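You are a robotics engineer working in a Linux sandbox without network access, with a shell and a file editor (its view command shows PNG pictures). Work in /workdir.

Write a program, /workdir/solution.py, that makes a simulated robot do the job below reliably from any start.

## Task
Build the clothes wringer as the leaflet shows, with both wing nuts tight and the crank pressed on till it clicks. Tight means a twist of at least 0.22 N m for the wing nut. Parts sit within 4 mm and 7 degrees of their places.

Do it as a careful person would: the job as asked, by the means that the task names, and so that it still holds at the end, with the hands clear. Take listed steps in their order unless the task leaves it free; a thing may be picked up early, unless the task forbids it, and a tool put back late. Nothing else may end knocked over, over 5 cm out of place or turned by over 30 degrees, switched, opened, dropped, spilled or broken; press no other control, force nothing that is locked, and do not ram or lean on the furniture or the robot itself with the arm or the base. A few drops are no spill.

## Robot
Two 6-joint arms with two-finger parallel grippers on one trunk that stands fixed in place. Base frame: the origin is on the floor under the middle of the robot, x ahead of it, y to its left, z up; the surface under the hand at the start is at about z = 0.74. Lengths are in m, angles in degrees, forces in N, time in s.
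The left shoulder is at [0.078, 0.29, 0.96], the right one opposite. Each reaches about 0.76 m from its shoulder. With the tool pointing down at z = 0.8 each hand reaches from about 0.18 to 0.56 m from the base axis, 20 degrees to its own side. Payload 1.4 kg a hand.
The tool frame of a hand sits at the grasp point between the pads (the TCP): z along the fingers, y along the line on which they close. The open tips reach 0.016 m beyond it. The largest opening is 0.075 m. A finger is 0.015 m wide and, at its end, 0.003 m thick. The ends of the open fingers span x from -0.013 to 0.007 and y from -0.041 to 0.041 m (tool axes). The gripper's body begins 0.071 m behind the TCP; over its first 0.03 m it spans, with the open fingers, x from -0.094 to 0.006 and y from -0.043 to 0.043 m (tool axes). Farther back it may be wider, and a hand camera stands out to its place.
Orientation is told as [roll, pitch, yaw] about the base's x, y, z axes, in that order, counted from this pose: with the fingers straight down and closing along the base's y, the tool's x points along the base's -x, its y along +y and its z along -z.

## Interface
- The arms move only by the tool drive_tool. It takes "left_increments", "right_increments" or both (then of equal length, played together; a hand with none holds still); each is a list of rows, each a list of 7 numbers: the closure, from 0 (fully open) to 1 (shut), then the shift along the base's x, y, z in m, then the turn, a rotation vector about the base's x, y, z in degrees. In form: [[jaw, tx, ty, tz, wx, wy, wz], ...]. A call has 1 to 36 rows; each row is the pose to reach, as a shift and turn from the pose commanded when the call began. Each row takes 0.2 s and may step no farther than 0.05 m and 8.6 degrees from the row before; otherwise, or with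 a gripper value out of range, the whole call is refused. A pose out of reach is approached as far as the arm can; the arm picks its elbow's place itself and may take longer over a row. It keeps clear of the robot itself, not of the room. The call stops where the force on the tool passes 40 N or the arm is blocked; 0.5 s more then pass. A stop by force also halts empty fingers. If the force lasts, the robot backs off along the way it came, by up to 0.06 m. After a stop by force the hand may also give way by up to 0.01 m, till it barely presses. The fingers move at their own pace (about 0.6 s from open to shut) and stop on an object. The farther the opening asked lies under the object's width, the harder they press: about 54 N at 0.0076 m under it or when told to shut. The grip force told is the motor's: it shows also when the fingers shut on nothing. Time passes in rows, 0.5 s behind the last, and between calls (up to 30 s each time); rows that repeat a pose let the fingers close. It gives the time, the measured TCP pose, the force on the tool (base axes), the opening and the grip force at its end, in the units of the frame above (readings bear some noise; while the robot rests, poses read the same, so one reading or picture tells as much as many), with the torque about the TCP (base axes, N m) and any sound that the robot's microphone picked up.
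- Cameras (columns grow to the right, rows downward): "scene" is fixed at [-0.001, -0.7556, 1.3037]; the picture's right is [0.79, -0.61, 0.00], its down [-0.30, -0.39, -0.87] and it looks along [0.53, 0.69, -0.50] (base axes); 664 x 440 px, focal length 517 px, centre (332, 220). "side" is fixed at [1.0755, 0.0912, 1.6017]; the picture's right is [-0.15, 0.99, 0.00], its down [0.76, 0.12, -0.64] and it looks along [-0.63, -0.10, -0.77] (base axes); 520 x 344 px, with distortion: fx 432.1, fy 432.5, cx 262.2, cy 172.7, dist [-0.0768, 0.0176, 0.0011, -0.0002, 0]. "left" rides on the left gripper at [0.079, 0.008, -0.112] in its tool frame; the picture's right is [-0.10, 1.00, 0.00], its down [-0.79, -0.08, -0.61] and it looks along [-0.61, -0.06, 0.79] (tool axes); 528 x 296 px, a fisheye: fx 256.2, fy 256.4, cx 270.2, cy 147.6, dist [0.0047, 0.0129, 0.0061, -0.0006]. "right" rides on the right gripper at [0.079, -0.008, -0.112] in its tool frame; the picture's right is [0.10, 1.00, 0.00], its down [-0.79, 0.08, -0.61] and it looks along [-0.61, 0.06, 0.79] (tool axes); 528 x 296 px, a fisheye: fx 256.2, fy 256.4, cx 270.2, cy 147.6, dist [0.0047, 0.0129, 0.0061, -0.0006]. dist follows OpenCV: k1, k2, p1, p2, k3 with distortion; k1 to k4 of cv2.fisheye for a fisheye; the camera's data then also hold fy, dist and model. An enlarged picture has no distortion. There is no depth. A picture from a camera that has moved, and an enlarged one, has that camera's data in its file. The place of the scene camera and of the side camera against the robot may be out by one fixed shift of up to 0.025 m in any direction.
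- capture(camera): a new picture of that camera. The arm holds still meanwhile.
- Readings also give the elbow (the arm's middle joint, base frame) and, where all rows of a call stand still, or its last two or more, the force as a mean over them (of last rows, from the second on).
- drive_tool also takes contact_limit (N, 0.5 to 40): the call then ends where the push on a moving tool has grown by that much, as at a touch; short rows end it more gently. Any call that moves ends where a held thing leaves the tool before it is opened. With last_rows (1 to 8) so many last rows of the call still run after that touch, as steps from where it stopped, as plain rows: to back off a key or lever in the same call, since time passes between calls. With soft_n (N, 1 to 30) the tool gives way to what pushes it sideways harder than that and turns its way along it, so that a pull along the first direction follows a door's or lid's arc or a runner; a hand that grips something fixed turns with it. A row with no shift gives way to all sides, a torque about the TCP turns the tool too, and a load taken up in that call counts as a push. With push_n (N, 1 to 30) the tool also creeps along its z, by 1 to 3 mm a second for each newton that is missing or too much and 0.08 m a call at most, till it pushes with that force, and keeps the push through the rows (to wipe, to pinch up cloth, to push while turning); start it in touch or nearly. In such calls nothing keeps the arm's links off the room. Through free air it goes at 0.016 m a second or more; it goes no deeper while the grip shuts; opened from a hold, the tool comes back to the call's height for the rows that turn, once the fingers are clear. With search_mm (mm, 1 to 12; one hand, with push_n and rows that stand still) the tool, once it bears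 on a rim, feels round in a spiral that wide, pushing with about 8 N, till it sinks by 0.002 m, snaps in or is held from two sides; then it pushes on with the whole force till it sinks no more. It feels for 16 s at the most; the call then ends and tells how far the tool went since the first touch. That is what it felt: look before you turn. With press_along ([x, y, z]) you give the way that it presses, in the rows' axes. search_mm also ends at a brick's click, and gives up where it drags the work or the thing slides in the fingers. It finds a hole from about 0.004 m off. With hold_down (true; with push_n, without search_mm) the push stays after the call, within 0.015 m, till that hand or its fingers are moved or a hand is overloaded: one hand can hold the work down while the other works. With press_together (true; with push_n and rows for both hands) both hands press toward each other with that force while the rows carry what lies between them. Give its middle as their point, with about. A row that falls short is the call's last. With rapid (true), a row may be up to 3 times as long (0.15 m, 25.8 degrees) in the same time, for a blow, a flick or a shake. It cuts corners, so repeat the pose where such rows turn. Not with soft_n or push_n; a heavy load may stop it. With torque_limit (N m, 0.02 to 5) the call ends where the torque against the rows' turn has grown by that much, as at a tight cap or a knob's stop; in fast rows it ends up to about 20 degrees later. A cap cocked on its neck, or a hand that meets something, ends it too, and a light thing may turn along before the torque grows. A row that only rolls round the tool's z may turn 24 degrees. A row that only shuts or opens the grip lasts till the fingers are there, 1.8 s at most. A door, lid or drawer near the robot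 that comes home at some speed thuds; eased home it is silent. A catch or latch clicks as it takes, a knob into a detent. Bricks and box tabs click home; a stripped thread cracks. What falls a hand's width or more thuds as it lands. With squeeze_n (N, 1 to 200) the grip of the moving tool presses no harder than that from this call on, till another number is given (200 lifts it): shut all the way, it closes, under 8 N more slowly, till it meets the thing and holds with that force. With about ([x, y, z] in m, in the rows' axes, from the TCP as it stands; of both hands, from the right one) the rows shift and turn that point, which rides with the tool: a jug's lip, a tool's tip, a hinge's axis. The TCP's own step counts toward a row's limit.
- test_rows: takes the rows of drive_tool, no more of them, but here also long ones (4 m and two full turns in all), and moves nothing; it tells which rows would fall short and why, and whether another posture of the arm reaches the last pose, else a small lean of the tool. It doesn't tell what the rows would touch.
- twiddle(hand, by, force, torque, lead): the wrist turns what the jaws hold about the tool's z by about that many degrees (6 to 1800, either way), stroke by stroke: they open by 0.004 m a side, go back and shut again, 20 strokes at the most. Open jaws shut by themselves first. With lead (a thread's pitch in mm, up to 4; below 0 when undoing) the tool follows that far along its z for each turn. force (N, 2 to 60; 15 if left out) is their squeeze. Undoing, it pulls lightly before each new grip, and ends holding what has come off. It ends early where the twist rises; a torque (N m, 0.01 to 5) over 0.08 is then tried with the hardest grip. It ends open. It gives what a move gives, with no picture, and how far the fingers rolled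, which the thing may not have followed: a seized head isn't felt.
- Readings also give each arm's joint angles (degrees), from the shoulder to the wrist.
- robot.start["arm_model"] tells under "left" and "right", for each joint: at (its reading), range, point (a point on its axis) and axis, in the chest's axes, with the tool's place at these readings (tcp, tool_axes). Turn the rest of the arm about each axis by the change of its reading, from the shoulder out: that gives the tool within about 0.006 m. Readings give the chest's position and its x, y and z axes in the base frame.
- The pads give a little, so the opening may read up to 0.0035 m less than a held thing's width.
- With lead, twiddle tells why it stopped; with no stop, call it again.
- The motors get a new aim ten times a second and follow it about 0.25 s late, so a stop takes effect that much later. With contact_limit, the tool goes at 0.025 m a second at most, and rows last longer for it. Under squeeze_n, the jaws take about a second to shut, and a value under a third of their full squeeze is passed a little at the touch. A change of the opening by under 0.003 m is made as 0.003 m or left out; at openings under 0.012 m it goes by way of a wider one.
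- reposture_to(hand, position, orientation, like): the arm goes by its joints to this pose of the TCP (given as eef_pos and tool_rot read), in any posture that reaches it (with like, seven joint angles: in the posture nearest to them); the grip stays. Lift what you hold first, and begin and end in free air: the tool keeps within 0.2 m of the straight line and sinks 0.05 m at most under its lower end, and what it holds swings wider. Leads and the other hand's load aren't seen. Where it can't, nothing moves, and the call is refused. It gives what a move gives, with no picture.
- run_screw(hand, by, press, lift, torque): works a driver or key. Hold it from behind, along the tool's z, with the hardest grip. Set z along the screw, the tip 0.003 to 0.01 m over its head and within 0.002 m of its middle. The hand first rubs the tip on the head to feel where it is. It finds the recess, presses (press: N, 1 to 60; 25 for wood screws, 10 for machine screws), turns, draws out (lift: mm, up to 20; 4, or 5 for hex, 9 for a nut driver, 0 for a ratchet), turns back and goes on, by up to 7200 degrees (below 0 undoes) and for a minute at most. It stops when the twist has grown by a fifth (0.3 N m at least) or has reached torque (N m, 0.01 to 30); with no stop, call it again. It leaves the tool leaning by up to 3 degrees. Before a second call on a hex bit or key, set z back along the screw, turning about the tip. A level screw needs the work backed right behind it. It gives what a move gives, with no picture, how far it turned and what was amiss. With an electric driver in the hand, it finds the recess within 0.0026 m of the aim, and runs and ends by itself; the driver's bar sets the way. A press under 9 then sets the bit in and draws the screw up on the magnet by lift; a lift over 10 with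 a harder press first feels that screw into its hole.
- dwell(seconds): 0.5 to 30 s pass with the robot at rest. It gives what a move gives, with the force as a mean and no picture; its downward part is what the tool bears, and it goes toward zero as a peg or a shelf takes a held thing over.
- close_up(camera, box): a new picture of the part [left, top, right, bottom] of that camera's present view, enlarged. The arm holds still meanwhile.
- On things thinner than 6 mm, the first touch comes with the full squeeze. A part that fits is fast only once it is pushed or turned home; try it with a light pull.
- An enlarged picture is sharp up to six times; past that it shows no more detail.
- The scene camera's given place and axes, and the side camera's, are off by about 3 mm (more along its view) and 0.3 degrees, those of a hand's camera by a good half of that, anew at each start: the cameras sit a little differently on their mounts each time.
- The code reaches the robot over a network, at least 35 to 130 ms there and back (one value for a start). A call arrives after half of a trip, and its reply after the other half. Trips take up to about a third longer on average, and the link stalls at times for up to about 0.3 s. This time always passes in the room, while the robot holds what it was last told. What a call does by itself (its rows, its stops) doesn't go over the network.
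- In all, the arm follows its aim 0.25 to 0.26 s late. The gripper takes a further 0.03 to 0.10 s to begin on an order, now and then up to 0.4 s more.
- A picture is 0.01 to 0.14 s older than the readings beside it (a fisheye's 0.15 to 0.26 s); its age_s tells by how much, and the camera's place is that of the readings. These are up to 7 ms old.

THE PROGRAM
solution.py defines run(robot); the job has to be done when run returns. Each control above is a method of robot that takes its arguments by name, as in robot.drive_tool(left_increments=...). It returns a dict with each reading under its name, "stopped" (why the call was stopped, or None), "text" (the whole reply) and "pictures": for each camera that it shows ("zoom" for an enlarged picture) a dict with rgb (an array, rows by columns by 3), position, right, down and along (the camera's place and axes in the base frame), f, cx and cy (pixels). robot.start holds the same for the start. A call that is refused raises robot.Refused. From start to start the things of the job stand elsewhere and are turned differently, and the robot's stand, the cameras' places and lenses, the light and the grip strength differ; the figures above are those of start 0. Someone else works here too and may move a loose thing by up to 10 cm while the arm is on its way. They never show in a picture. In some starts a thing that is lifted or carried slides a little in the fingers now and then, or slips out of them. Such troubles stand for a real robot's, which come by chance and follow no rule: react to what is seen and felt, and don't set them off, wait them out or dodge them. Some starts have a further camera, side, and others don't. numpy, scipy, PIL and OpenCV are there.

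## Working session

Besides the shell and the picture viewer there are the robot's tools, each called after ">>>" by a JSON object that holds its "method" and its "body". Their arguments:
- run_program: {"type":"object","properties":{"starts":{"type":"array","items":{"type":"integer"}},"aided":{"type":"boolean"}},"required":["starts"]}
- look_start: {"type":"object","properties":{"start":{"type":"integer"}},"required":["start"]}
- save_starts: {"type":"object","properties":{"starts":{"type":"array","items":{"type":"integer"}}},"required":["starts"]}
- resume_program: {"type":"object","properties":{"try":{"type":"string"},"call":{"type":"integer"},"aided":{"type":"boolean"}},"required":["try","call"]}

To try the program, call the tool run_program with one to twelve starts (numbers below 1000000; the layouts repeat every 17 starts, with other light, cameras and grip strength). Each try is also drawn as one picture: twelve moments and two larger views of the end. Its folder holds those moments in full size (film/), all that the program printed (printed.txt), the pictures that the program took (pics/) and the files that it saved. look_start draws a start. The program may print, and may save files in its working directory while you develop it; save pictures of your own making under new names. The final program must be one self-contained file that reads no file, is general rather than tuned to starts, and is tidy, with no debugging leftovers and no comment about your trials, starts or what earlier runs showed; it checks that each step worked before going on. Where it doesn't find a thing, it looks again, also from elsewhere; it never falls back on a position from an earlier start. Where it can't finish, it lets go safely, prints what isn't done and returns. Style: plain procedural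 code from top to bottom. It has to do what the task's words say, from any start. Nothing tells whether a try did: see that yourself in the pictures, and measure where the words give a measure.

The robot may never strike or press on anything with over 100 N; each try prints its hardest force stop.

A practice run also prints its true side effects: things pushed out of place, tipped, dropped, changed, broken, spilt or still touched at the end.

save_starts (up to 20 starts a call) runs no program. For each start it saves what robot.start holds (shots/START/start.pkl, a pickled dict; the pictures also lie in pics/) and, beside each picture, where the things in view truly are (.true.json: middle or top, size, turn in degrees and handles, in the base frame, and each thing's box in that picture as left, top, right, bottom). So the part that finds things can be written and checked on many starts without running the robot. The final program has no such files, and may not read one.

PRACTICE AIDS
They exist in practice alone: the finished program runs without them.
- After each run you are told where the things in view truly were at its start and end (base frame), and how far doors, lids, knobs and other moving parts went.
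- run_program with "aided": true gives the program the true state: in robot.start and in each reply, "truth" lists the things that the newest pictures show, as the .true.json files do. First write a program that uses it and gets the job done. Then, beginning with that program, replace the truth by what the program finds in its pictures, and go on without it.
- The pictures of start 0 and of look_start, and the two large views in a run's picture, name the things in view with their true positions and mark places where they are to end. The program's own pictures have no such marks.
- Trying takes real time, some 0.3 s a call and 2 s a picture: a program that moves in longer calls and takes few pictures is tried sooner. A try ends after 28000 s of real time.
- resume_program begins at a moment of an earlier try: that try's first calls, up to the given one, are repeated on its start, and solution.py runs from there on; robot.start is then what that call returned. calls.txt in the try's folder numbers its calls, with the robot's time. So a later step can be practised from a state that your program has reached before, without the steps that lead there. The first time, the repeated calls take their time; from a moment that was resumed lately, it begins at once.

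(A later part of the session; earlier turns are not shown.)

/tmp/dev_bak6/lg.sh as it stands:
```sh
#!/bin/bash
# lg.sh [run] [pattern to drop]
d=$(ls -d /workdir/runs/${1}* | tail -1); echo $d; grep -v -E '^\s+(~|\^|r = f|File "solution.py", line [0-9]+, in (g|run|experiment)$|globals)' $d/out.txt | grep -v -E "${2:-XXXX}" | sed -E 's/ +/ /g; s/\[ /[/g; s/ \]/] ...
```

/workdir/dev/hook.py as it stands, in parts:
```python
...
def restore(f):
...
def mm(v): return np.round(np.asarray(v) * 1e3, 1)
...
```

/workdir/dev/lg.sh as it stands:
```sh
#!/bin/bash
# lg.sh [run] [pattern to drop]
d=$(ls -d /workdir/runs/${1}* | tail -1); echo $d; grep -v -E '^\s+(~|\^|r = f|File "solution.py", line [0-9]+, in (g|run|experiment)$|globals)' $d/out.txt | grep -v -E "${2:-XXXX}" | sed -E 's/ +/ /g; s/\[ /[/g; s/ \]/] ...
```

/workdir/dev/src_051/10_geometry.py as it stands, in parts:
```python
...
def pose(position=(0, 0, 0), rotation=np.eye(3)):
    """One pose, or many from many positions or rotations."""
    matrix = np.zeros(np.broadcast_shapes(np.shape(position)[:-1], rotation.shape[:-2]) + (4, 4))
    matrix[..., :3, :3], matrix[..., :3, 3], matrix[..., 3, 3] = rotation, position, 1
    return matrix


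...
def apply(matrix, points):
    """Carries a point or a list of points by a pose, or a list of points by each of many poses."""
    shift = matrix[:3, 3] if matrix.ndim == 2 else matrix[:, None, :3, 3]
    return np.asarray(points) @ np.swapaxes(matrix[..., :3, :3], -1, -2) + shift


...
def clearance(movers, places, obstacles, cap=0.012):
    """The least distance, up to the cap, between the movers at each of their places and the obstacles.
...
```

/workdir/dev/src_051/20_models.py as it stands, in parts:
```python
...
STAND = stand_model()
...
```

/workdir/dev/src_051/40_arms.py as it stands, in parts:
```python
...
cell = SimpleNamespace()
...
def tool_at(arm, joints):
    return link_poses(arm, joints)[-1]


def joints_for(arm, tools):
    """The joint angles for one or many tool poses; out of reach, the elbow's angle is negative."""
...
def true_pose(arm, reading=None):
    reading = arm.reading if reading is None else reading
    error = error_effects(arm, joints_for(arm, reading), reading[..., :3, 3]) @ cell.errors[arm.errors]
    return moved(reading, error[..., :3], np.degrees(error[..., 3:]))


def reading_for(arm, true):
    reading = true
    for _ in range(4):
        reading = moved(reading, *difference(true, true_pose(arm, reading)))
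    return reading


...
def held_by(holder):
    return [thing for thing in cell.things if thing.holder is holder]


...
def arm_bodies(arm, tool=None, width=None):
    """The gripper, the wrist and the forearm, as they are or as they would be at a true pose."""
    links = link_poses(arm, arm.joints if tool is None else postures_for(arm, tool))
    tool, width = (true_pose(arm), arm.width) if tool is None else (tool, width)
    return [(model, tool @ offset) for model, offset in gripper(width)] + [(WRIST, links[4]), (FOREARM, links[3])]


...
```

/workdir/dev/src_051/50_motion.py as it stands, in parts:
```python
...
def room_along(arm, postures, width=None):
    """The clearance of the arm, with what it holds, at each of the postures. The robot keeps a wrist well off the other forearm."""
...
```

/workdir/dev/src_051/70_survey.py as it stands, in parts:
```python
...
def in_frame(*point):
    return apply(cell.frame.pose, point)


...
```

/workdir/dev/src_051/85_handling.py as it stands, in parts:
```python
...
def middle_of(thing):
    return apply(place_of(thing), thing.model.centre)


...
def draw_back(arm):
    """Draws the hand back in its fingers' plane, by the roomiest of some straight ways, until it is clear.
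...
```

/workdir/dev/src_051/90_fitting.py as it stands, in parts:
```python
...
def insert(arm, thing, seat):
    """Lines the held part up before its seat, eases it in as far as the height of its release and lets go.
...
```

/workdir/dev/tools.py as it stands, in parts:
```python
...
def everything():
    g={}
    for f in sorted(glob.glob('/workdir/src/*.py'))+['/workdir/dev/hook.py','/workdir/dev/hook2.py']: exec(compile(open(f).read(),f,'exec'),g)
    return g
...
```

View /workdir/runs/052_start88/film.png

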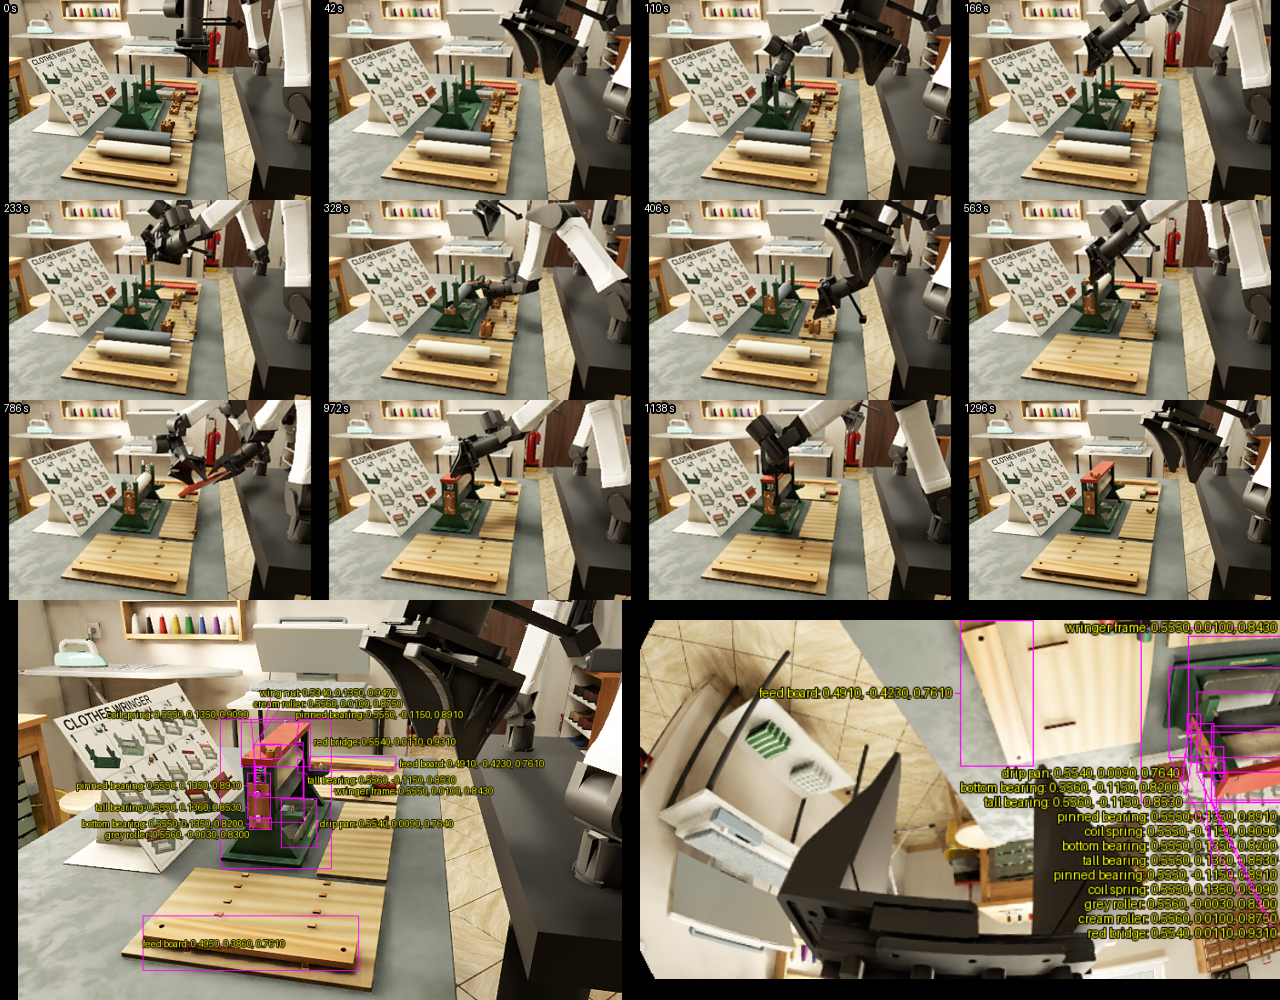

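```bash
cd /workdir && cat > /tmp/t.py <<'E'
import sys;sys.path.insert(0,'/workdir/dev')
from tools import *
g=everything();globals().update(g)
d=restore('runs/052_start88/st/0688.pkl')
arm=cell.arms[1]
th=held_by(arm)[0]; th.holder=None; th.pose=pose(in_frame(-.1995,-.046,.008))
def show(tag):
    print(tag,mm(true_pose(arm)[:3,3]),arm.joints.round(1),'room',mm(room_along(arm,[arm.joints])))
    for nm,(m,p) in zip('f f h c w fo'.split(),arm_bodies(arm)):
        c=apply(p,m.corners); 
        if nm!='f':print('  ',nm,'minx',mm(c[c[:,0].argmin()]),'minz',mm(c[c[:,2].argmin()]), 'stand',mm(clearance([(m,p)],np.eye(4)[None],[(STAND,np.eye(4))],.1)))
def gl(arm,t,pace=0):
    arm.reading=reading_for(arm,t);arm.joints=joints_for(arm,arm.reading)
g['glide']=gl
for j in ([64.965,63.552,63.706,69.463,-59.036,29.318],[67.837,64.841,58.784,77.32,-59.226,33.814]):
    arm.joints=np.array(j);arm.reading=tool_at(arm,arm.joints);arm.width=.03
    show('at');draw_back(arm);show('back')
print(room_along(arm,[arm.joints]))
print([(t.kind,mm(middle_of(t))) for t in held_by(None)])
E
python3 /tmp/t.py; grep -h "robot's body" runs/0[45]*/out.txt | grep -v "^\[\(69\|7[012]\)" | cut -c1-200;  dev/lg.sh 052_start92 | awk -F'[][ ]' '($2>=1141 && $2<=1158)' | cut -c1-200; ls runs/052_start92/film
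```

```text
at [340.4 -32.8 766.2] [ 65.   63.6  63.7  69.5 -59.   29.3] room [-6.1]
   h minx [212.1  92.6 847.2] minz [278.6  15.5 758.1] stand [33.4]
   c minx [182.3 -29.1 791.8] minz [205.9 -28.5 785. ] stand [14.3]
   w minx [190.3  68.6 830.5] minz [314.6 160.  787.7] stand [22.3]
   fo minx [ 107.9  -98.3 1065.4] minz [271.6  53.6 908. ] stand [32.6]
back [325.4 -18.2 778. ] [ 67.5  64.5  58.9  77.3 -58.1  33.9] room [-0.7]
   h minx [197.2 107.2 859. ] minz [263.6  30.  769.9] stand [23.5]
   c minx [167.3 -14.5 803.6] minz [190.9 -13.9 796.8] stand [-0.7]
   w minx [175.6  79.  845.4] minz [294.5 172.8 793.3] stand [7.6]
   fo minx [  99.9  -93.8 1058.1] minz [260.4  74.7 914.9] stand [36.2]
at [326.1 -17.2 778.6] [ 67.8  64.8  58.8  77.3 -59.2  33.8] room [-0.4]
   h minx [195.  107.4 856.2] minz [263.8  30.1 769. ] stand [23.5]
   c minx [167.6 -15.4 802.1] minz [191.3 -14.6 795.5] stand [-0.4]
   w minx [173.6  79.4 843.4] minz [291.9 173.7 790.8] stand [5.6]
   fo minx [  99.   -93.  1056.7] minz [258.5  75.8 912.8] stand [34.8]
back [310.8  -2.7 790. ] [ 69.   61.   58.9  77.4 -52.8  31.3] room [-12.8]
   h minx [187.9 115.8 887.9] minz [248.   44.9 789.6] stand [21.5]
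   c minx [155.2  -3.1 828.2] minz [178.2  -1.7 819.6] stand [-12.8]
   w minx [167.9  87.7 868.5] minz [285.4 187.3 824.4] stand [2.2]
   fo minx [  92.2  -98.7 1069.1] minz [251.3  81.7 939.5] stand [58.]
[-0.01]
[('frame', array([548.5,   3.3, 844.4])), ('parts board', array([382.3,   3.9, 743.9])), ('crank', array([ 366.7, -234.5,  762.9])), ('feed board', array([488.9, 381.1, 764.6])), ('feed board', array([ 475. , -431. ,  761.8])), ('wing nut', array([348.5, -40.5, 759.5]))]
[1141 2224s] fit l crank 0.79 n127 x0 e46 [0.1 -0.2 -0.2] [0.2 -0. 0.2]
[1141 2224s] TAKE r crank [-223.6 139.7 149.4] w21 tilt79 yaw79 [0. -40. -54.5]
[1144 2230s] fit r crank 0.72 n101 x4 e30 [-0.8 -4.8 -0.4] [1. -0.4 0.2]
[1146 2232s] fit r crank 0.69 n100 x1 e27 [-1.2 -1.4 -0.1] [0.3 0.2 0.7]
[1148 2234s] fit r crank 0.71 n101 x1 e29 [-0.2 -0.2 -0.4] [-0.1 0.1 0.3]
[1149 2236s] took 20.7 [-0.4 0.8 0.3] [0.2 -0. 0.3]
[1154 2244s] fit r crank 0.63 n97 x1 e20 [-0.6 1.3 -0.5] [0.6 -0.3 -1.8]
[1154 2244s] INSERT r crank [1.1 -168. 89.1] h6 tilt67 yaw42
[1155 2248s] STOPPED stopped in row 13 (right hand): the held thing left the tool; the commanded pose is now the measured one
[1155 2248s] SOUND heard: thud
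[1155 2248s] RECOVER
[1156 2249s] SOUND heard: thud, thud, thud
[1157 2250s] RECOVER
00_0s.png
01_48s.png
02_149s.png
03_251s.png
04_389s.png
05_618s.png
06_1007s.png
07_1241s.png
08_1534s.png
09_1898s.png
10_2350s.png
11_2775s.png
```

View /workdir/runs/052_start92/film.png

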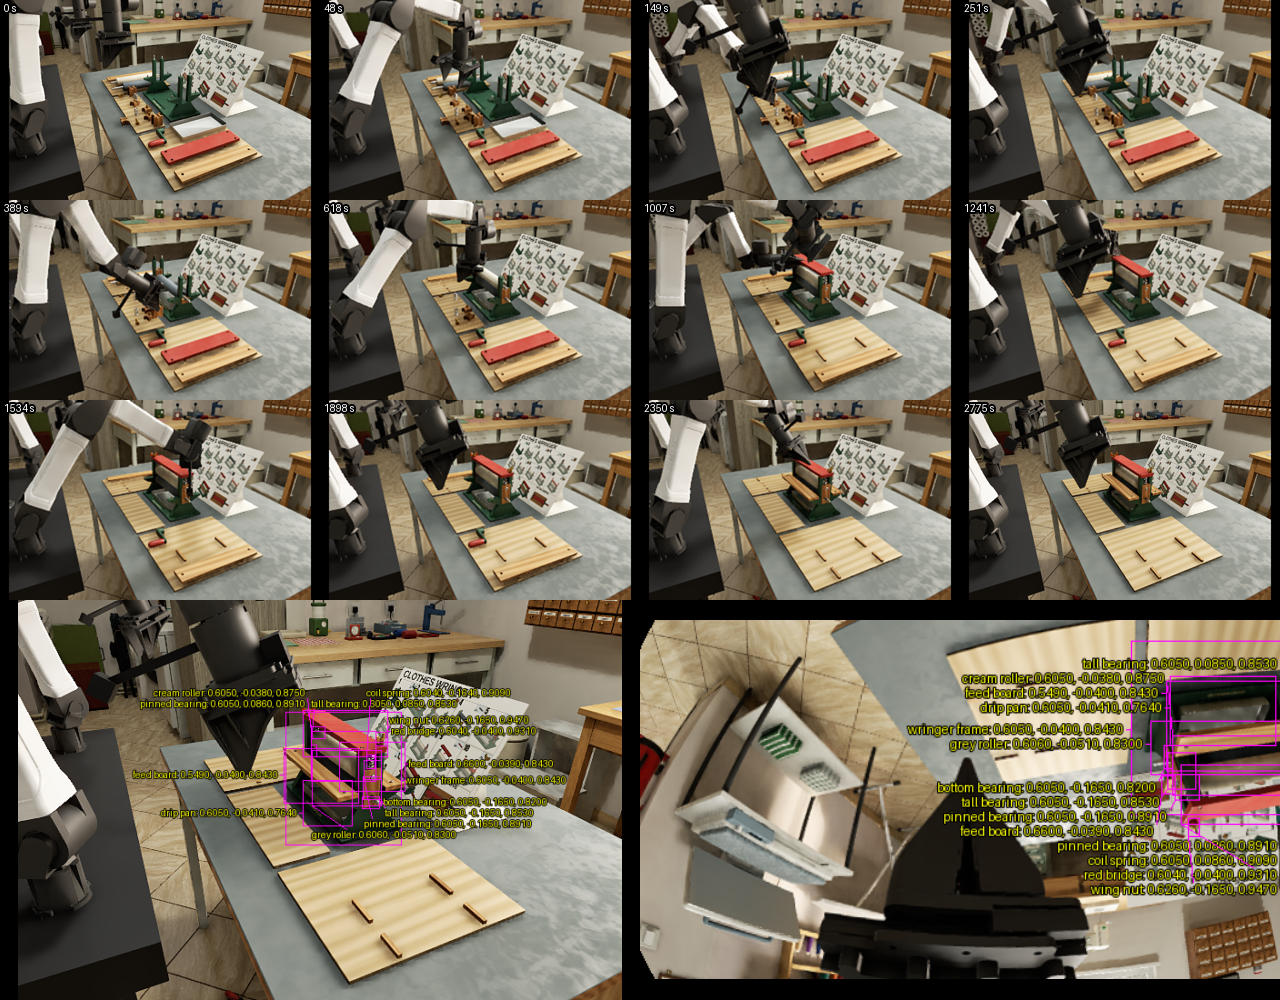

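```bash
cd /workdir; ls; wc -l src/*.py; du -sh /workdir
```

```text
ck
dev
pics
runs
shots
solution.py
src
start0
v
   203 src/10_geometry.py
   156 src/20_models.py
   208 src/30_vision.py
   205 src/40_arms.py
   274 src/50_motion.py
   180 src/60_sight.py
   261 src/65_search.py
   140 src/70_survey.py
   299 src/75_grips.py
    47 src/80_seats.py
   235 src/85_handling.py
   113 src/88_nuts.py
    83 src/89_crank.py
   279 src/90_fitting.py
    98 src/95_job.py
  2781 total
3.5G	/workdir
```

```bash
cd /workdir; cat src/50_motion.py src/60_sight.py
```

```text
# ---------------------------------------------------------------- moving

def follow_play(arm, commands):
    """Keeps track of the side of its play on which each joint will lie after these commands."""
    motor = arm.joints
    for joints in joints_for(arm, np.array(commands)) - arm.sag:
        step = motor.clip(joints - LAG - 0.1, joints + LAG + 0.1) - motor
        motor, arm.play = motor + step, (arm.play + step / PLAY).clip(-1, 1)


def yielding(arm, joints, points, force):
    """By how many degrees the soft joints give way, in each of many postures, when a point of the hand pushes with a force."""
    links = link_poses(arm, joints)
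    links[6] = links[6] @ pose(-TCP_ASIDE * X)
    torques = [(link[:, :3, :3] @ axis * np.cross(points - link[:, :3, 3], force)).sum(1) for link, axis in zip(links[1:], AXES)]
    return np.transpose(torques) / STIFFNESS


def braced(arm, commands):
    """The commands, changed by as much as the joints give way under the load that the hand bears or is to exert."""
    tools = np.array(commands)
    joints = joints_for(arm, tools)
    loads = [(apply(thing.pose, thing.model.centre), thing.borne * Z) for thing in held_by(arm)]
    loads += [(0 * Z, HAND_WEIGHT * Z)] + arm.thrusts
    joints = joints + sum(yielding(arm, joints, apply(tools, point[None])[:, 0], force) for point, force in loads)
    return list(tool_at(arm, joints.clip(JOINT_LOW - 1, JOINT_HIGH + 1)))


def drive(arm, commands, pace=0.04, **options):
    """Leads the arm through commanded poses, at most pace (m) a row. Returns why it was stopped, if it was."""
    follow_play(arm, commands)
    path, corners = [], braced(arm, commands)
    for start, end in zip([arm.sent] + corners, corners):
        length, angle = gap(start, end)
        count = int(max(length / pace, angle / min(7.5, 400 * pace))) + 1
        path += [blend(start, end, step / count) for step in range(1, count + 1)]
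    while path:
        count = next((n for n, place in enumerate(path) if n == 36 or gap(place, arm.sent)[1] > 95), len(path))
        closure = float(np.clip(1 - arm.opening / OPENING, 0, 1))
        rows = [[closure, *np.concatenate(difference(place, arm.sent)).tolist()] for place in path[:count]]
        reply = cell.robot.drive_tool(**{arm.name + '_increments': rows}, **options)
        take_readings(reply)
        if reply['stopped']:
            for either in cell.arms:
                either.command, either.sent, either.thrusts = either.reading, either.reading, []
            return reply['stopped']
        if 'out of reach' in reply['text']:
            arm.command = tool_at(arm, arm.joints + arm.sag)
            arm.sent = braced(arm, [arm.command])[0]
            return 'a pose was out of reach'
        arm.sent, path = path[count - 1], path[count:]
    arm.command = commands[-1]
    return None


def drive_freely(arm, commands, pace=0.04):
    stopped = drive(arm, commands, pace)
    if stopped:
        raise RuntimeError(f'the {arm.name} arm was stopped: {stopped}')


def set_jaws(arm, opening, **options):
    arm.opening = min(opening, OPENING)
    drive(arm, [arm.command], **options)


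def joint_line(start, end, step=5):
    return np.linspace(start, end, int(np.abs(end - start).max() / step) + 2)[1:]


def leading(arm, postures):
    """Commands that lead each joint by its sag and by the lag that its friction gives, and the joints' last ways."""
    ways = np.zeros(6)
    last, commands = arm.joints, []
    lead = joints_for(arm, arm.command) - arm.joints
    for joints in postures:
        moving = np.abs(joints - last) > 0.15
        ways, last = np.where(moving, np.sign(joints - last), ways), np.where(moving, joints, last)
        commands.append(tool_at(arm, joints + np.where(ways == 0, lead, arm.sag + ways * LAG)))
    return commands, ways


def learn_sag(arm, missed):
    """Takes over most of what the joints missed, but little of a miss so wide that something must have been in the way."""
    arm.sag = arm.sag + 0.7 * missed / max(1, gap(tool_at(arm, arm.joints + missed), arm.reading)[0] / 0.008, np.abs(missed).max() / 5)


def limit_sag(arm):
    """A large sag only holds for the posture in which it was learnt."""
    arm.sag = arm.sag / max(1, np.abs(arm.sag).max())


def follow(arm, postures, pace=0.04):
    """Moves through joint postures in free air."""
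    commands, ways = leading(arm, postures)
    drive_freely(arm, commands + commands[-1:], pace)
    if gap(arm.reading, tool_at(arm, postures[-1]))[0] > 0.02:
        relax(arm)
        raise RuntimeError(f'the {arm.name} arm fell short of its goal')
    learn_sag(arm, np.abs(ways) * (postures[-1] - arm.joints))


def glide(arm, *targets, pace=0.02):
    """Moves the tool along straight lines through true poses."""
    start, postures = arm.reading, []
    for target in targets:
        end = reading_for(arm, target)
        length, angle = gap(start, end)
        count = int(max(length / pace, angle / 6)) + 1
        postures += [joints_for(arm, blend(start, end, step / count)) for step in range(1, count + 1)]
        start = end
    follow(arm, postures, 1.5 * pace)


def work(arm, targets, pace=0.04, **options):
    """Moves the tool through true poses while it is in touch with something. Returns why it was stopped, if it was."""
    return drive(arm, leading(arm, [joints_for(arm, reading_for(arm, target)) for target in targets])[0], pace, **options)


def relax(arm):
    """Takes the push off the tool where it stands."""
    arm.thrusts = []
    limit_sag(arm)
    drive(arm, [tool_at(arm, (arm.joints + arm.sag).clip(JOINT_LOW, JOINT_HIGH))] * 2, 0.01)


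def settle(arm, target, way=-Z, run_up=0.014):
    """Brings the tool to a true pose with a slow run-up along the way.

    The joints stick, slip and have play. They only come to rest alike if they always arrive from the same side.
    """
    wanted = reading_for(arm, target)
    run = joints_for(arm, wanted) - joints_for(arm, shifted(wanted, -run_up * way))
    ways = np.where(np.abs(run) > 0.1, np.sign(run), (1, 1, 1, 1, -1, -1))
    play, arm.play = arm.play, ways
    joints = joints_for(arm, reading_for(arm, target))
    arm.play = play
    run = ways * np.maximum(np.abs(run), 2 * PLAY + 0.25)
    aim = joints + arm.sag + ways * LAG
    start = aim - run - 2 * ways * LAG
    drive_freely(arm, [tool_at(arm, posture) for posture in (start, start, *(aim - share * run for share in (0.7, 0.45, 0.25, 0.1, 0, 0)))])
    learn_sag(arm, joints - arm.joints)


def surroundings(arm, but=()):
    """The bodies that the arm must keep clear of."""
    things = [thing for thing in cell.things if thing.holder is not arm and not any(thing is other for other in but)]
    return bodies_of(things) + cell.fixtures + arm_bodies(other_arm(arm))


def height_of(movers, places):
    """The height of the movers' lowest corner at each place."""
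    corners = np.vstack([apply(offset, model.corners) for model, offset in movers])
    return (places[:, 2, :3] @ corners.T).min(1) + places[:, 2, 3]


def room_over_stand(links):
    """The forearm's clearance from the robot's own platform, whose model is drawn a little large."""
    return clearance([(FOREARM, np.eye(4))], links[3], [(STAND, np.eye(4))], 0.02) + 5 * MM


def room_along(arm, postures, width=None):
    """The clearance of the arm, with what it holds, at each of the postures. The robot keeps a wrist well off the other forearm."""
    links = link_poses(arm, np.array(postures))
    tools = true_pose(arm, links[6])
    movers = gripper(arm.width if width is None else width) + [(thing.model, thing.pose) for thing in held_by(arm)]
    obstacles, other = surroundings(arm), arm_bodies(other_arm(arm))
    cap, berth = 0.025, 0.015
    return np.minimum.reduce([clearance(movers, tools, obstacles, cap), height_of(movers, tools) - cell.table - 8 * MM,
                              clearance([(WRIST, np.eye(4))], links[4], obstacles, cap),
                              clearance([(WRIST, np.eye(4))], links[4], other[5:], cap + berth) - berth,
                              clearance([(FOREARM, np.eye(4))], links[3], other, cap),
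                              room_over_stand(links)])


def wind_out(arm, reading):
    """Postures that lead from a pose toward the open space before the robot, each step to where there is most room."""
    steps, run = 0.016 * unit(np.delete(block(*[(-1, 0, 1)] * 3), 13, axis=0)), []
    way = unit((0.27, reading[1, 3] / 2 + 0.1 * arm.side, 1.1) - reading[:3, 3])
    for _ in range(20):
        postures = joints_for(arm, shifted(reading, steps))
        merits = 10 * np.log(room_along(arm, postures).clip(0, 0.02) + 2 * MM) + leeway(postures).clip(None, 3) + 250 * steps @ way
        reading = shifted(reading, steps[merits.argmax()])
        run.append(postures[merits.argmax()])
    return np.array(run)


def ways_off(arm, reading, winding):
    """Runs of postures that lead from a pose into more open space: straight, upward after a step aside, or winding."""
    back = -reading[:3, 2]
    homeward = unit((arm.foot - reading[:3, 3]) * (1, 1, 0))
    shifts = (0.04 * Z, 0.05 * back, 0.1 * Z, 0.07 * (Z + homeward), 0.11 * back, 0.18 * Z, 0.05 * Z - 0.12 * X,
              0.1 * Z - 0.18 * X, 0.15 * Z + 0.1 * homeward, 0.25 * Z + 0.1 * homeward, 0.12 * Z + 0.2 * homeward)
    paths = [np.outer((0.25, 0.5, 0.75, 1), shift) for shift in shifts]
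    paths += [step + np.outer((0, 0.05, 0.1, 0.15), Z) for step in (0.03 * X, -0.03 * X, 0.04 * back)]
    runs = [joints_for(arm, shifted(reading, path)) for path in paths]
    if winding:
        wound = wind_out(arm, reading)
        runs += [wound[:count] for count in (4, 8, 14, 20)]
    return [[]] + [list(run) for run in runs if leeway(run).min() > -3]


def route(arm, goal, worst=150):
    """The joint postures of a short and roomy way to a true pose, or None if all ways are worse than allowed."""
    start, end = arm.joints, joints_for(arm, reading_for(arm, goal))
    if leeway(end) < -4:
        return None
    ends = tool_at(arm, np.array([start, end]))
    tight = room_along(arm, [start, end])
    marks = np.array([(0, 0, 0), (0.05, 0, -0.06), (-0.05, 0.04, -0.06)])

    def lines(corners):
        return np.vstack([joint_line(a, b, 2.0) for a, b in zip(corners, corners[1:])])

    def length(corners):
        return np.abs(np.diff(corners, axis=0)[:, :4]).max(1).sum()

    def narrowness(corners, every=1):
        """A cost for passing near things, other than by leaving or entering the two ends."""
        if len(corners) == 1:
            return 0.0
        postures = lines(corners)[::-every]
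        away = np.linalg.norm(apply(tool_at(arm, postures), marks)[:, None] - apply(ends, marks), axis=3).max(2)
        room = room_along(arm, postures)
        least = room[room < (np.minimum(tight, 0.012) - 2.5 * MM + np.maximum(0.12 * away, 0.3 * away - 0.006)).min(1)].min(initial=0.02)
        return 1 / max(least + 2 * MM, 1e-9) - 1 / 0.022

    outs = [(run, narrowness(run)) for run in ([start] + run for run in ways_off(arm, ends[0], worst > 200))]
    ins = [(run, narrowness(run)) for run in (run[::-1] + [end] for run in ways_off(arm, ends[1], worst > 200))]
    plans = []
    for out, leaving in outs:
        for into, entering in ins:
            middle = (out[-1] + into[0]) / 2
            raised = np.r_[middle[0], -15, 80, 85, middle[4:]]
            for via in ([], [(middle + raised) / 2], [raised]):
                plans.append((length(out + via + into) + leaving + entering + 10 * len(via), out, via, into))
    best, limit = None, length([start, end]) + worst
    for cost, out, via, into in sorted(plans, key=lambda plan: plan[0]):
        crossing = [out[-1], *via, into[0]]
        if cost < limit and cost + narrowness(crossing, 6) < limit and cost + narrowness(crossing) < limit:
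            best, limit = out + via + into, cost + narrowness(crossing)
    return None if best is None else lines(best)


def travel(arm, goal, postures=None):
    """Moves along a route, the slower the less room it has."""
    for worst in (90, 1500):
        postures = route(arm, goal, worst) if postures is None else postures
    if postures is None:
        raise RuntimeError(f'no clear way for the {arm.name} arm')
    limit_sag(arm)
    postures = np.vstack([arm.joints, postures])
    points = tool_at(arm, postures)
    steps = np.array([max(length / 0.035, angle / 6.5) for length, angle in map(gap, points, points[1:])])
    room = minimum_filter1d(room_along(arm, postures), 4)[1:]
    times = np.r_[0, np.cumsum(steps / np.interp(room, (0.003, 0.012, 0.024), (0.16, 0.33, 1)))]
    moments = np.linspace(0, times[-1], int(times[-1]) + 2)[1:]
    follow(arm, np.column_stack([np.interp(moments, times, column) for column in postures.T]), 0.048)


def rest_pose(arm):
    return tool_pose((0.27, 0.42 * arm.side, 1.05), 20, 25 * arm.side)


def park(arm):
    """Brings the arm to its rest, and before it the other one if that is in the way."""
    if gap(true_pose(arm), rest_pose(arm))[0] > 0.04:
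        postures = route(arm, rest_pose(arm), 120)
        postures = route(arm, rest_pose(arm), 300) if postures is None else postures
        if postures is None and gap(true_pose(other_arm(arm)), rest_pose(other_arm(arm)))[0] > 0.04:
            travel(other_arm(arm), rest_pose(other_arm(arm)))
        travel(arm, rest_pose(arm), postures)


# ---------------------------------------------------------------- looking with the hands' cameras

GOOD_FIT = 0.42


def eye_of(arm):
    return apply(true_pose(arm), arm.mount[:3, 3])


def in_lens(arm, point):
    """Where the hand's fisheye shows a point, and whether that is within its picture."""
    local = apply(inverse(true_pose(arm) @ arm.mount), point)
    pixel = (arm.lens['cx'], arm.lens['cy']) + arm.lens['f'] * np.arctan2(np.hypot(*local[:2]), local[2]) * unit(local[:2])
    return pixel, ((pixel > 0) & (pixel < arm.lens['rgb'].shape[1::-1])).all()


def snap(arm, point, radius):
    """An enlarged picture of what lies within the radius of a point."""
    distance = np.linalg.norm(point - eye_of(arm))
    half = np.clip(arm.lens['f'] * np.arctan2(radius, distance), 25, 145)
    middle = in_lens(arm, point)[0].clip(half, np.array(arm.lens['rgb'].shape[1::-1]) - half)
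    box = [int(edge) for edge in (*(middle - half), *(middle + half))]
    view = make_view(cell.robot.close_up(camera=arm.name, box=box)['pictures']['zoom'])
    view.arm, view.reading, view.width, view.other_arm = arm, arm.reading, arm.width, arm_bodies(other_arm(arm))
    age_errors()
    update_view(view)
    return view


def update_view(view):
    tool = true_pose(view.arm, view.reading)
    view.pose = tool @ view.arm.mount
    view.screens = [(model, tool @ offset) for model, offset in gripper(view.width)[:3]] + view.other_arm + [(STAND, np.eye(4))]


def find_fingers(arm):
    """Corrects the camera's place on the hand from where it shows the fingers."""
    view = snap(arm, apply(true_pose(arm), -0.015 * Z), 0.06)
    view.pose, view.screens = arm.mount, [(HAND, np.eye(4))]
    fit = refine([view], gripper(arm.width)[:2], arm.mount[:3, 3], spread_of(2 * MM, 0.15), (14, 8, 4, 3))
    if fit.score > 0.3:
        arm.mount = inverse(fit.motion) @ arm.mount


def effects_on(thing, pivot):
    """How the filter's errors shift a thing's point and turn the thing."""
    effects = np.zeros((6, len(cell.errors)))
    if cell.frame in (thing, thing.holder):
        effects[:, FRAME_ERRORS] = carried(cell.frame.pose, pivot)
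    elif thing.holder is not None:
        effects[:, thing.holder.errors] = error_effects(thing.holder, thing.holder.joints, pivot)
    if thing is cell.subject:
        effects[:, SUBJECT_ERRORS] = carried(place_of(thing) @ pose(thing.model.centre), pivot)
    return effects


def doubt_against_frame(thing, pivot):
    effects = effects_on(thing, pivot) - effects_on(cell.frame, pivot)
    return effects @ cell.doubt @ effects.T


def take_up(thing, shift, degrees):
    """Makes the thing the subject, its pose in doubt by so much along and about the base's axes."""
    cell.subject = thing
    set_doubt(SUBJECT_ERRORS, spread_of(shift, degrees, place_of(thing)[:3, :3].T))


def upset(thing):
    """What the filter's doubt grows by if the frame or the subject has slid on the table or between the pads, or been shifted."""
    extra, errors = np.zeros_like(cell.doubt), FRAME_ERRORS if thing is cell.frame else SUBJECT_ERRORS
    if thing.holder in cell.arms:
        extra[errors, errors] = spread_of((6 * MM, 0.5 * MM, 6 * MM), (1, 10, 1), thing.pose[:3, :3].T)
    elif thing.holder is None and thing.model.size > 0.1:
        extra[errors, errors] = spread_of((8 * MM, 8 * MM, 0.1 * MM), (0.02, 0.02, 2), thing.pose[:3, :3].T)
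    else:
        extra[errors, errors] = spread_of(6 * MM, min(10, 0.3 / thing.model.size))
    return extra


def fit_in(view, thing, doubt):
    """Fits a thing to the view near its expected pose. The evidence weighs the edges met against the surprise.

    A roller's soft outline tells little of how it tips toward the camera, and a few of the frame's rounded edges little of its turn.
    """
    place = place_of(thing)
    screens = bodies_of(other for other in cell.things if other is not thing)
    shown = visible_edges(view, thing.model, place, screens)
    points = apply(place, thing.model.points[shown] if len(shown) else thing.model.centre[None])
    pivot, levers = points.mean(0), np.sqrt(points.var(0).sum() - points.var(0)) + MM
    effects = effects_on(thing, pivot)
    effects[:, view.arm.errors] -= error_effects(view.arm, joints_for(view.arm, view.reading), pivot)
    expected = effects @ doubt @ effects.T
    fit = register(view, (thing.model, place), pivot, 2 * expected + spread_of(0.7 * MM, 0.3), screens)
    shift, spin = difference(fit.motion @ pose(pivot), pose(pivot))
    sight = view.pose[:3, 3] - pivot
    angles = 0.1 + 0.01 / thing.model.size + np.array([3, 3, 0]) * ('roller' in thing.kind)
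    flaws = spread_of(np.linalg.norm(sight) * np.array([0.001, 0.001, 0.003]), angles, facing(unit(sight)))
    flaws[3:, 3:] += np.diag(0.6 * MM / levers) ** 2 * (thing is cell.frame)
    fit.twist, fit.effects, fit.doubt = np.r_[shift, np.radians(spin)], effects, doubt
    fit.weight = np.linalg.solve(np.eye(6) + fit.information @ (flaws + expected), fit.information)
    fit.evidence = fit.count * (fit.score - GOOD_FIT + 0.05 * (thing.kind == 'spring')) - fit.twist @ fit.weight @ fit.twist / 3
    return fit


def learn(view, fit):
    """Updates the filter, and the poses that it looks after, with a fit."""
    linked = fit.doubt @ fit.effects.T
    cell.errors += linked @ fit.weight @ fit.twist
    cell.doubt = fit.doubt - linked @ fit.weight @ linked.T
    cell.doubt = (cell.doubt + cell.doubt.T) / 2
    for body, errors, centre in ((cell.frame, FRAME_ERRORS, 0), (cell.subject, SUBJECT_ERRORS, 1)):
        if body is not None:
            pivot, twist = pose(centre * body.model.centre), cell.errors[errors]
            body.pose = body.pose @ pivot @ pose(twist[:3], rot(np.degrees(twist[3:]))) @ inverse(pivot)
        cell.errors[errors] = 0
    cell.table = cell.frame.pose[2, 3]
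    update_view(view)


def observe(view, thing, least=3, bold=True):
    """Measures the frame or the subject in the view, if bold also where it may have slid. Tells whether it was seen."""
    fit = fit_in(view, thing, cell.doubt)
    if bold and fit.count > 25 and (fit.score < (0.47 if thing is cell.frame else 0.62) or fit.twist @ fit.weight @ fit.twist > 20):
        bolder = fit_in(view, thing, cell.doubt + upset(thing))
        bolder.evidence -= 6 + 0.06 * bolder.count
        fit = max(fit, bolder, key=lambda fit: fit.evidence)
    if fit.evidence > least:
        learn(view, fit)
    return fit.evidence > least


def directions(leans, bearings):
    """Unit vectors that lean from the vertical by so many degrees, toward each of the bearings."""
    return [rot(Z, bearing) @ rot(Y, lean) @ Z for lean in leans for bearing in bearings]


def facing(side):
    """A rotation whose z axis points against the side."""
    return Rotation.align_vectors([-side], [Z])[0].as_matrix()


def look_from(arm, point, distance, sides, costs=None, avoid=()):
    """Moves the camera to see a point from one of the sides, the cheaper or else the earlier the better.

    The distance may differ from side to side. Tells whether the camera got there.
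    """
    tools, merits = [], []
    eyes = point + np.reshape(distance, (-1, 1)) * sides
    for side, eye, cost in zip(sides, eyes, np.linspace(0, 15, len(sides)) if costs is None else costs):
        for raised in (15, 5):
            tools += list(pose(eye, rot(side, np.arange(0, 360, 20)) @ facing(side) @ rot(X, -raised)))
            merits += [raised / 3 - cost] * 18
    tools = np.array(tools) @ inverse(arm.mount)
    joints = postures_for(arm, tools)
    merits += leeway(joints).clip(None, 12) - np.abs(joints - arm.joints).max(1) / 20 - np.abs(joints[:, 5]) / 15
    movers = gripper(arm.width) + [(thing.model, thing.pose) for thing in held_by(arm)]
    usable = np.flatnonzero((leeway(joints) > 2) & (height_of(movers, tools) > cell.table + 0.03))
    usable = usable[clearance(movers, tools[usable], surroundings(arm) + list(avoid), 0.025) > 0.02]
    for index in usable[np.argsort(-merits[usable])][:30 + len(sides) // 3]:
        apart = clearance(arm_bodies(arm, tools[index], arm.width), np.eye(4)[None], avoid, 0.025)[0]
        postures = route(arm, tools[index]) if min(apart, room_along(arm, joints[[index]])[0]) > 0.018 else None
        if postures is not None:
            travel(arm, tools[index], postures)
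            return True
    return False


def blur_from(eye, point, thing, screens):
    """The 6 x 6 spread that a close picture of a point, taken from the eye, would leave in a thing's pose."""
    view = SimpleNamespace(pose=pose(eye, facing(unit(eye - point))), f=264 / 0.06 * np.linalg.norm(eye - point), cx=264, cy=264,
                           rgb=np.empty((528, 528, 0)), screens=screens)
    place, information = place_of(thing), inverse(spread_of(0.02, 10))
    index = visible_edges(view, thing.model, place, bodies_of(other for other in cell.things if other is not thing), most=150)
    if len(index):
        points = apply(place, thing.model.points[index])
        slopes = edge_slopes(view, points, edge_pixels(view, points, thing.model.tangents[index] @ place[:3, :3].T)[1], point)
        information += slopes.T @ slopes / 20
    return inverse(information)
```

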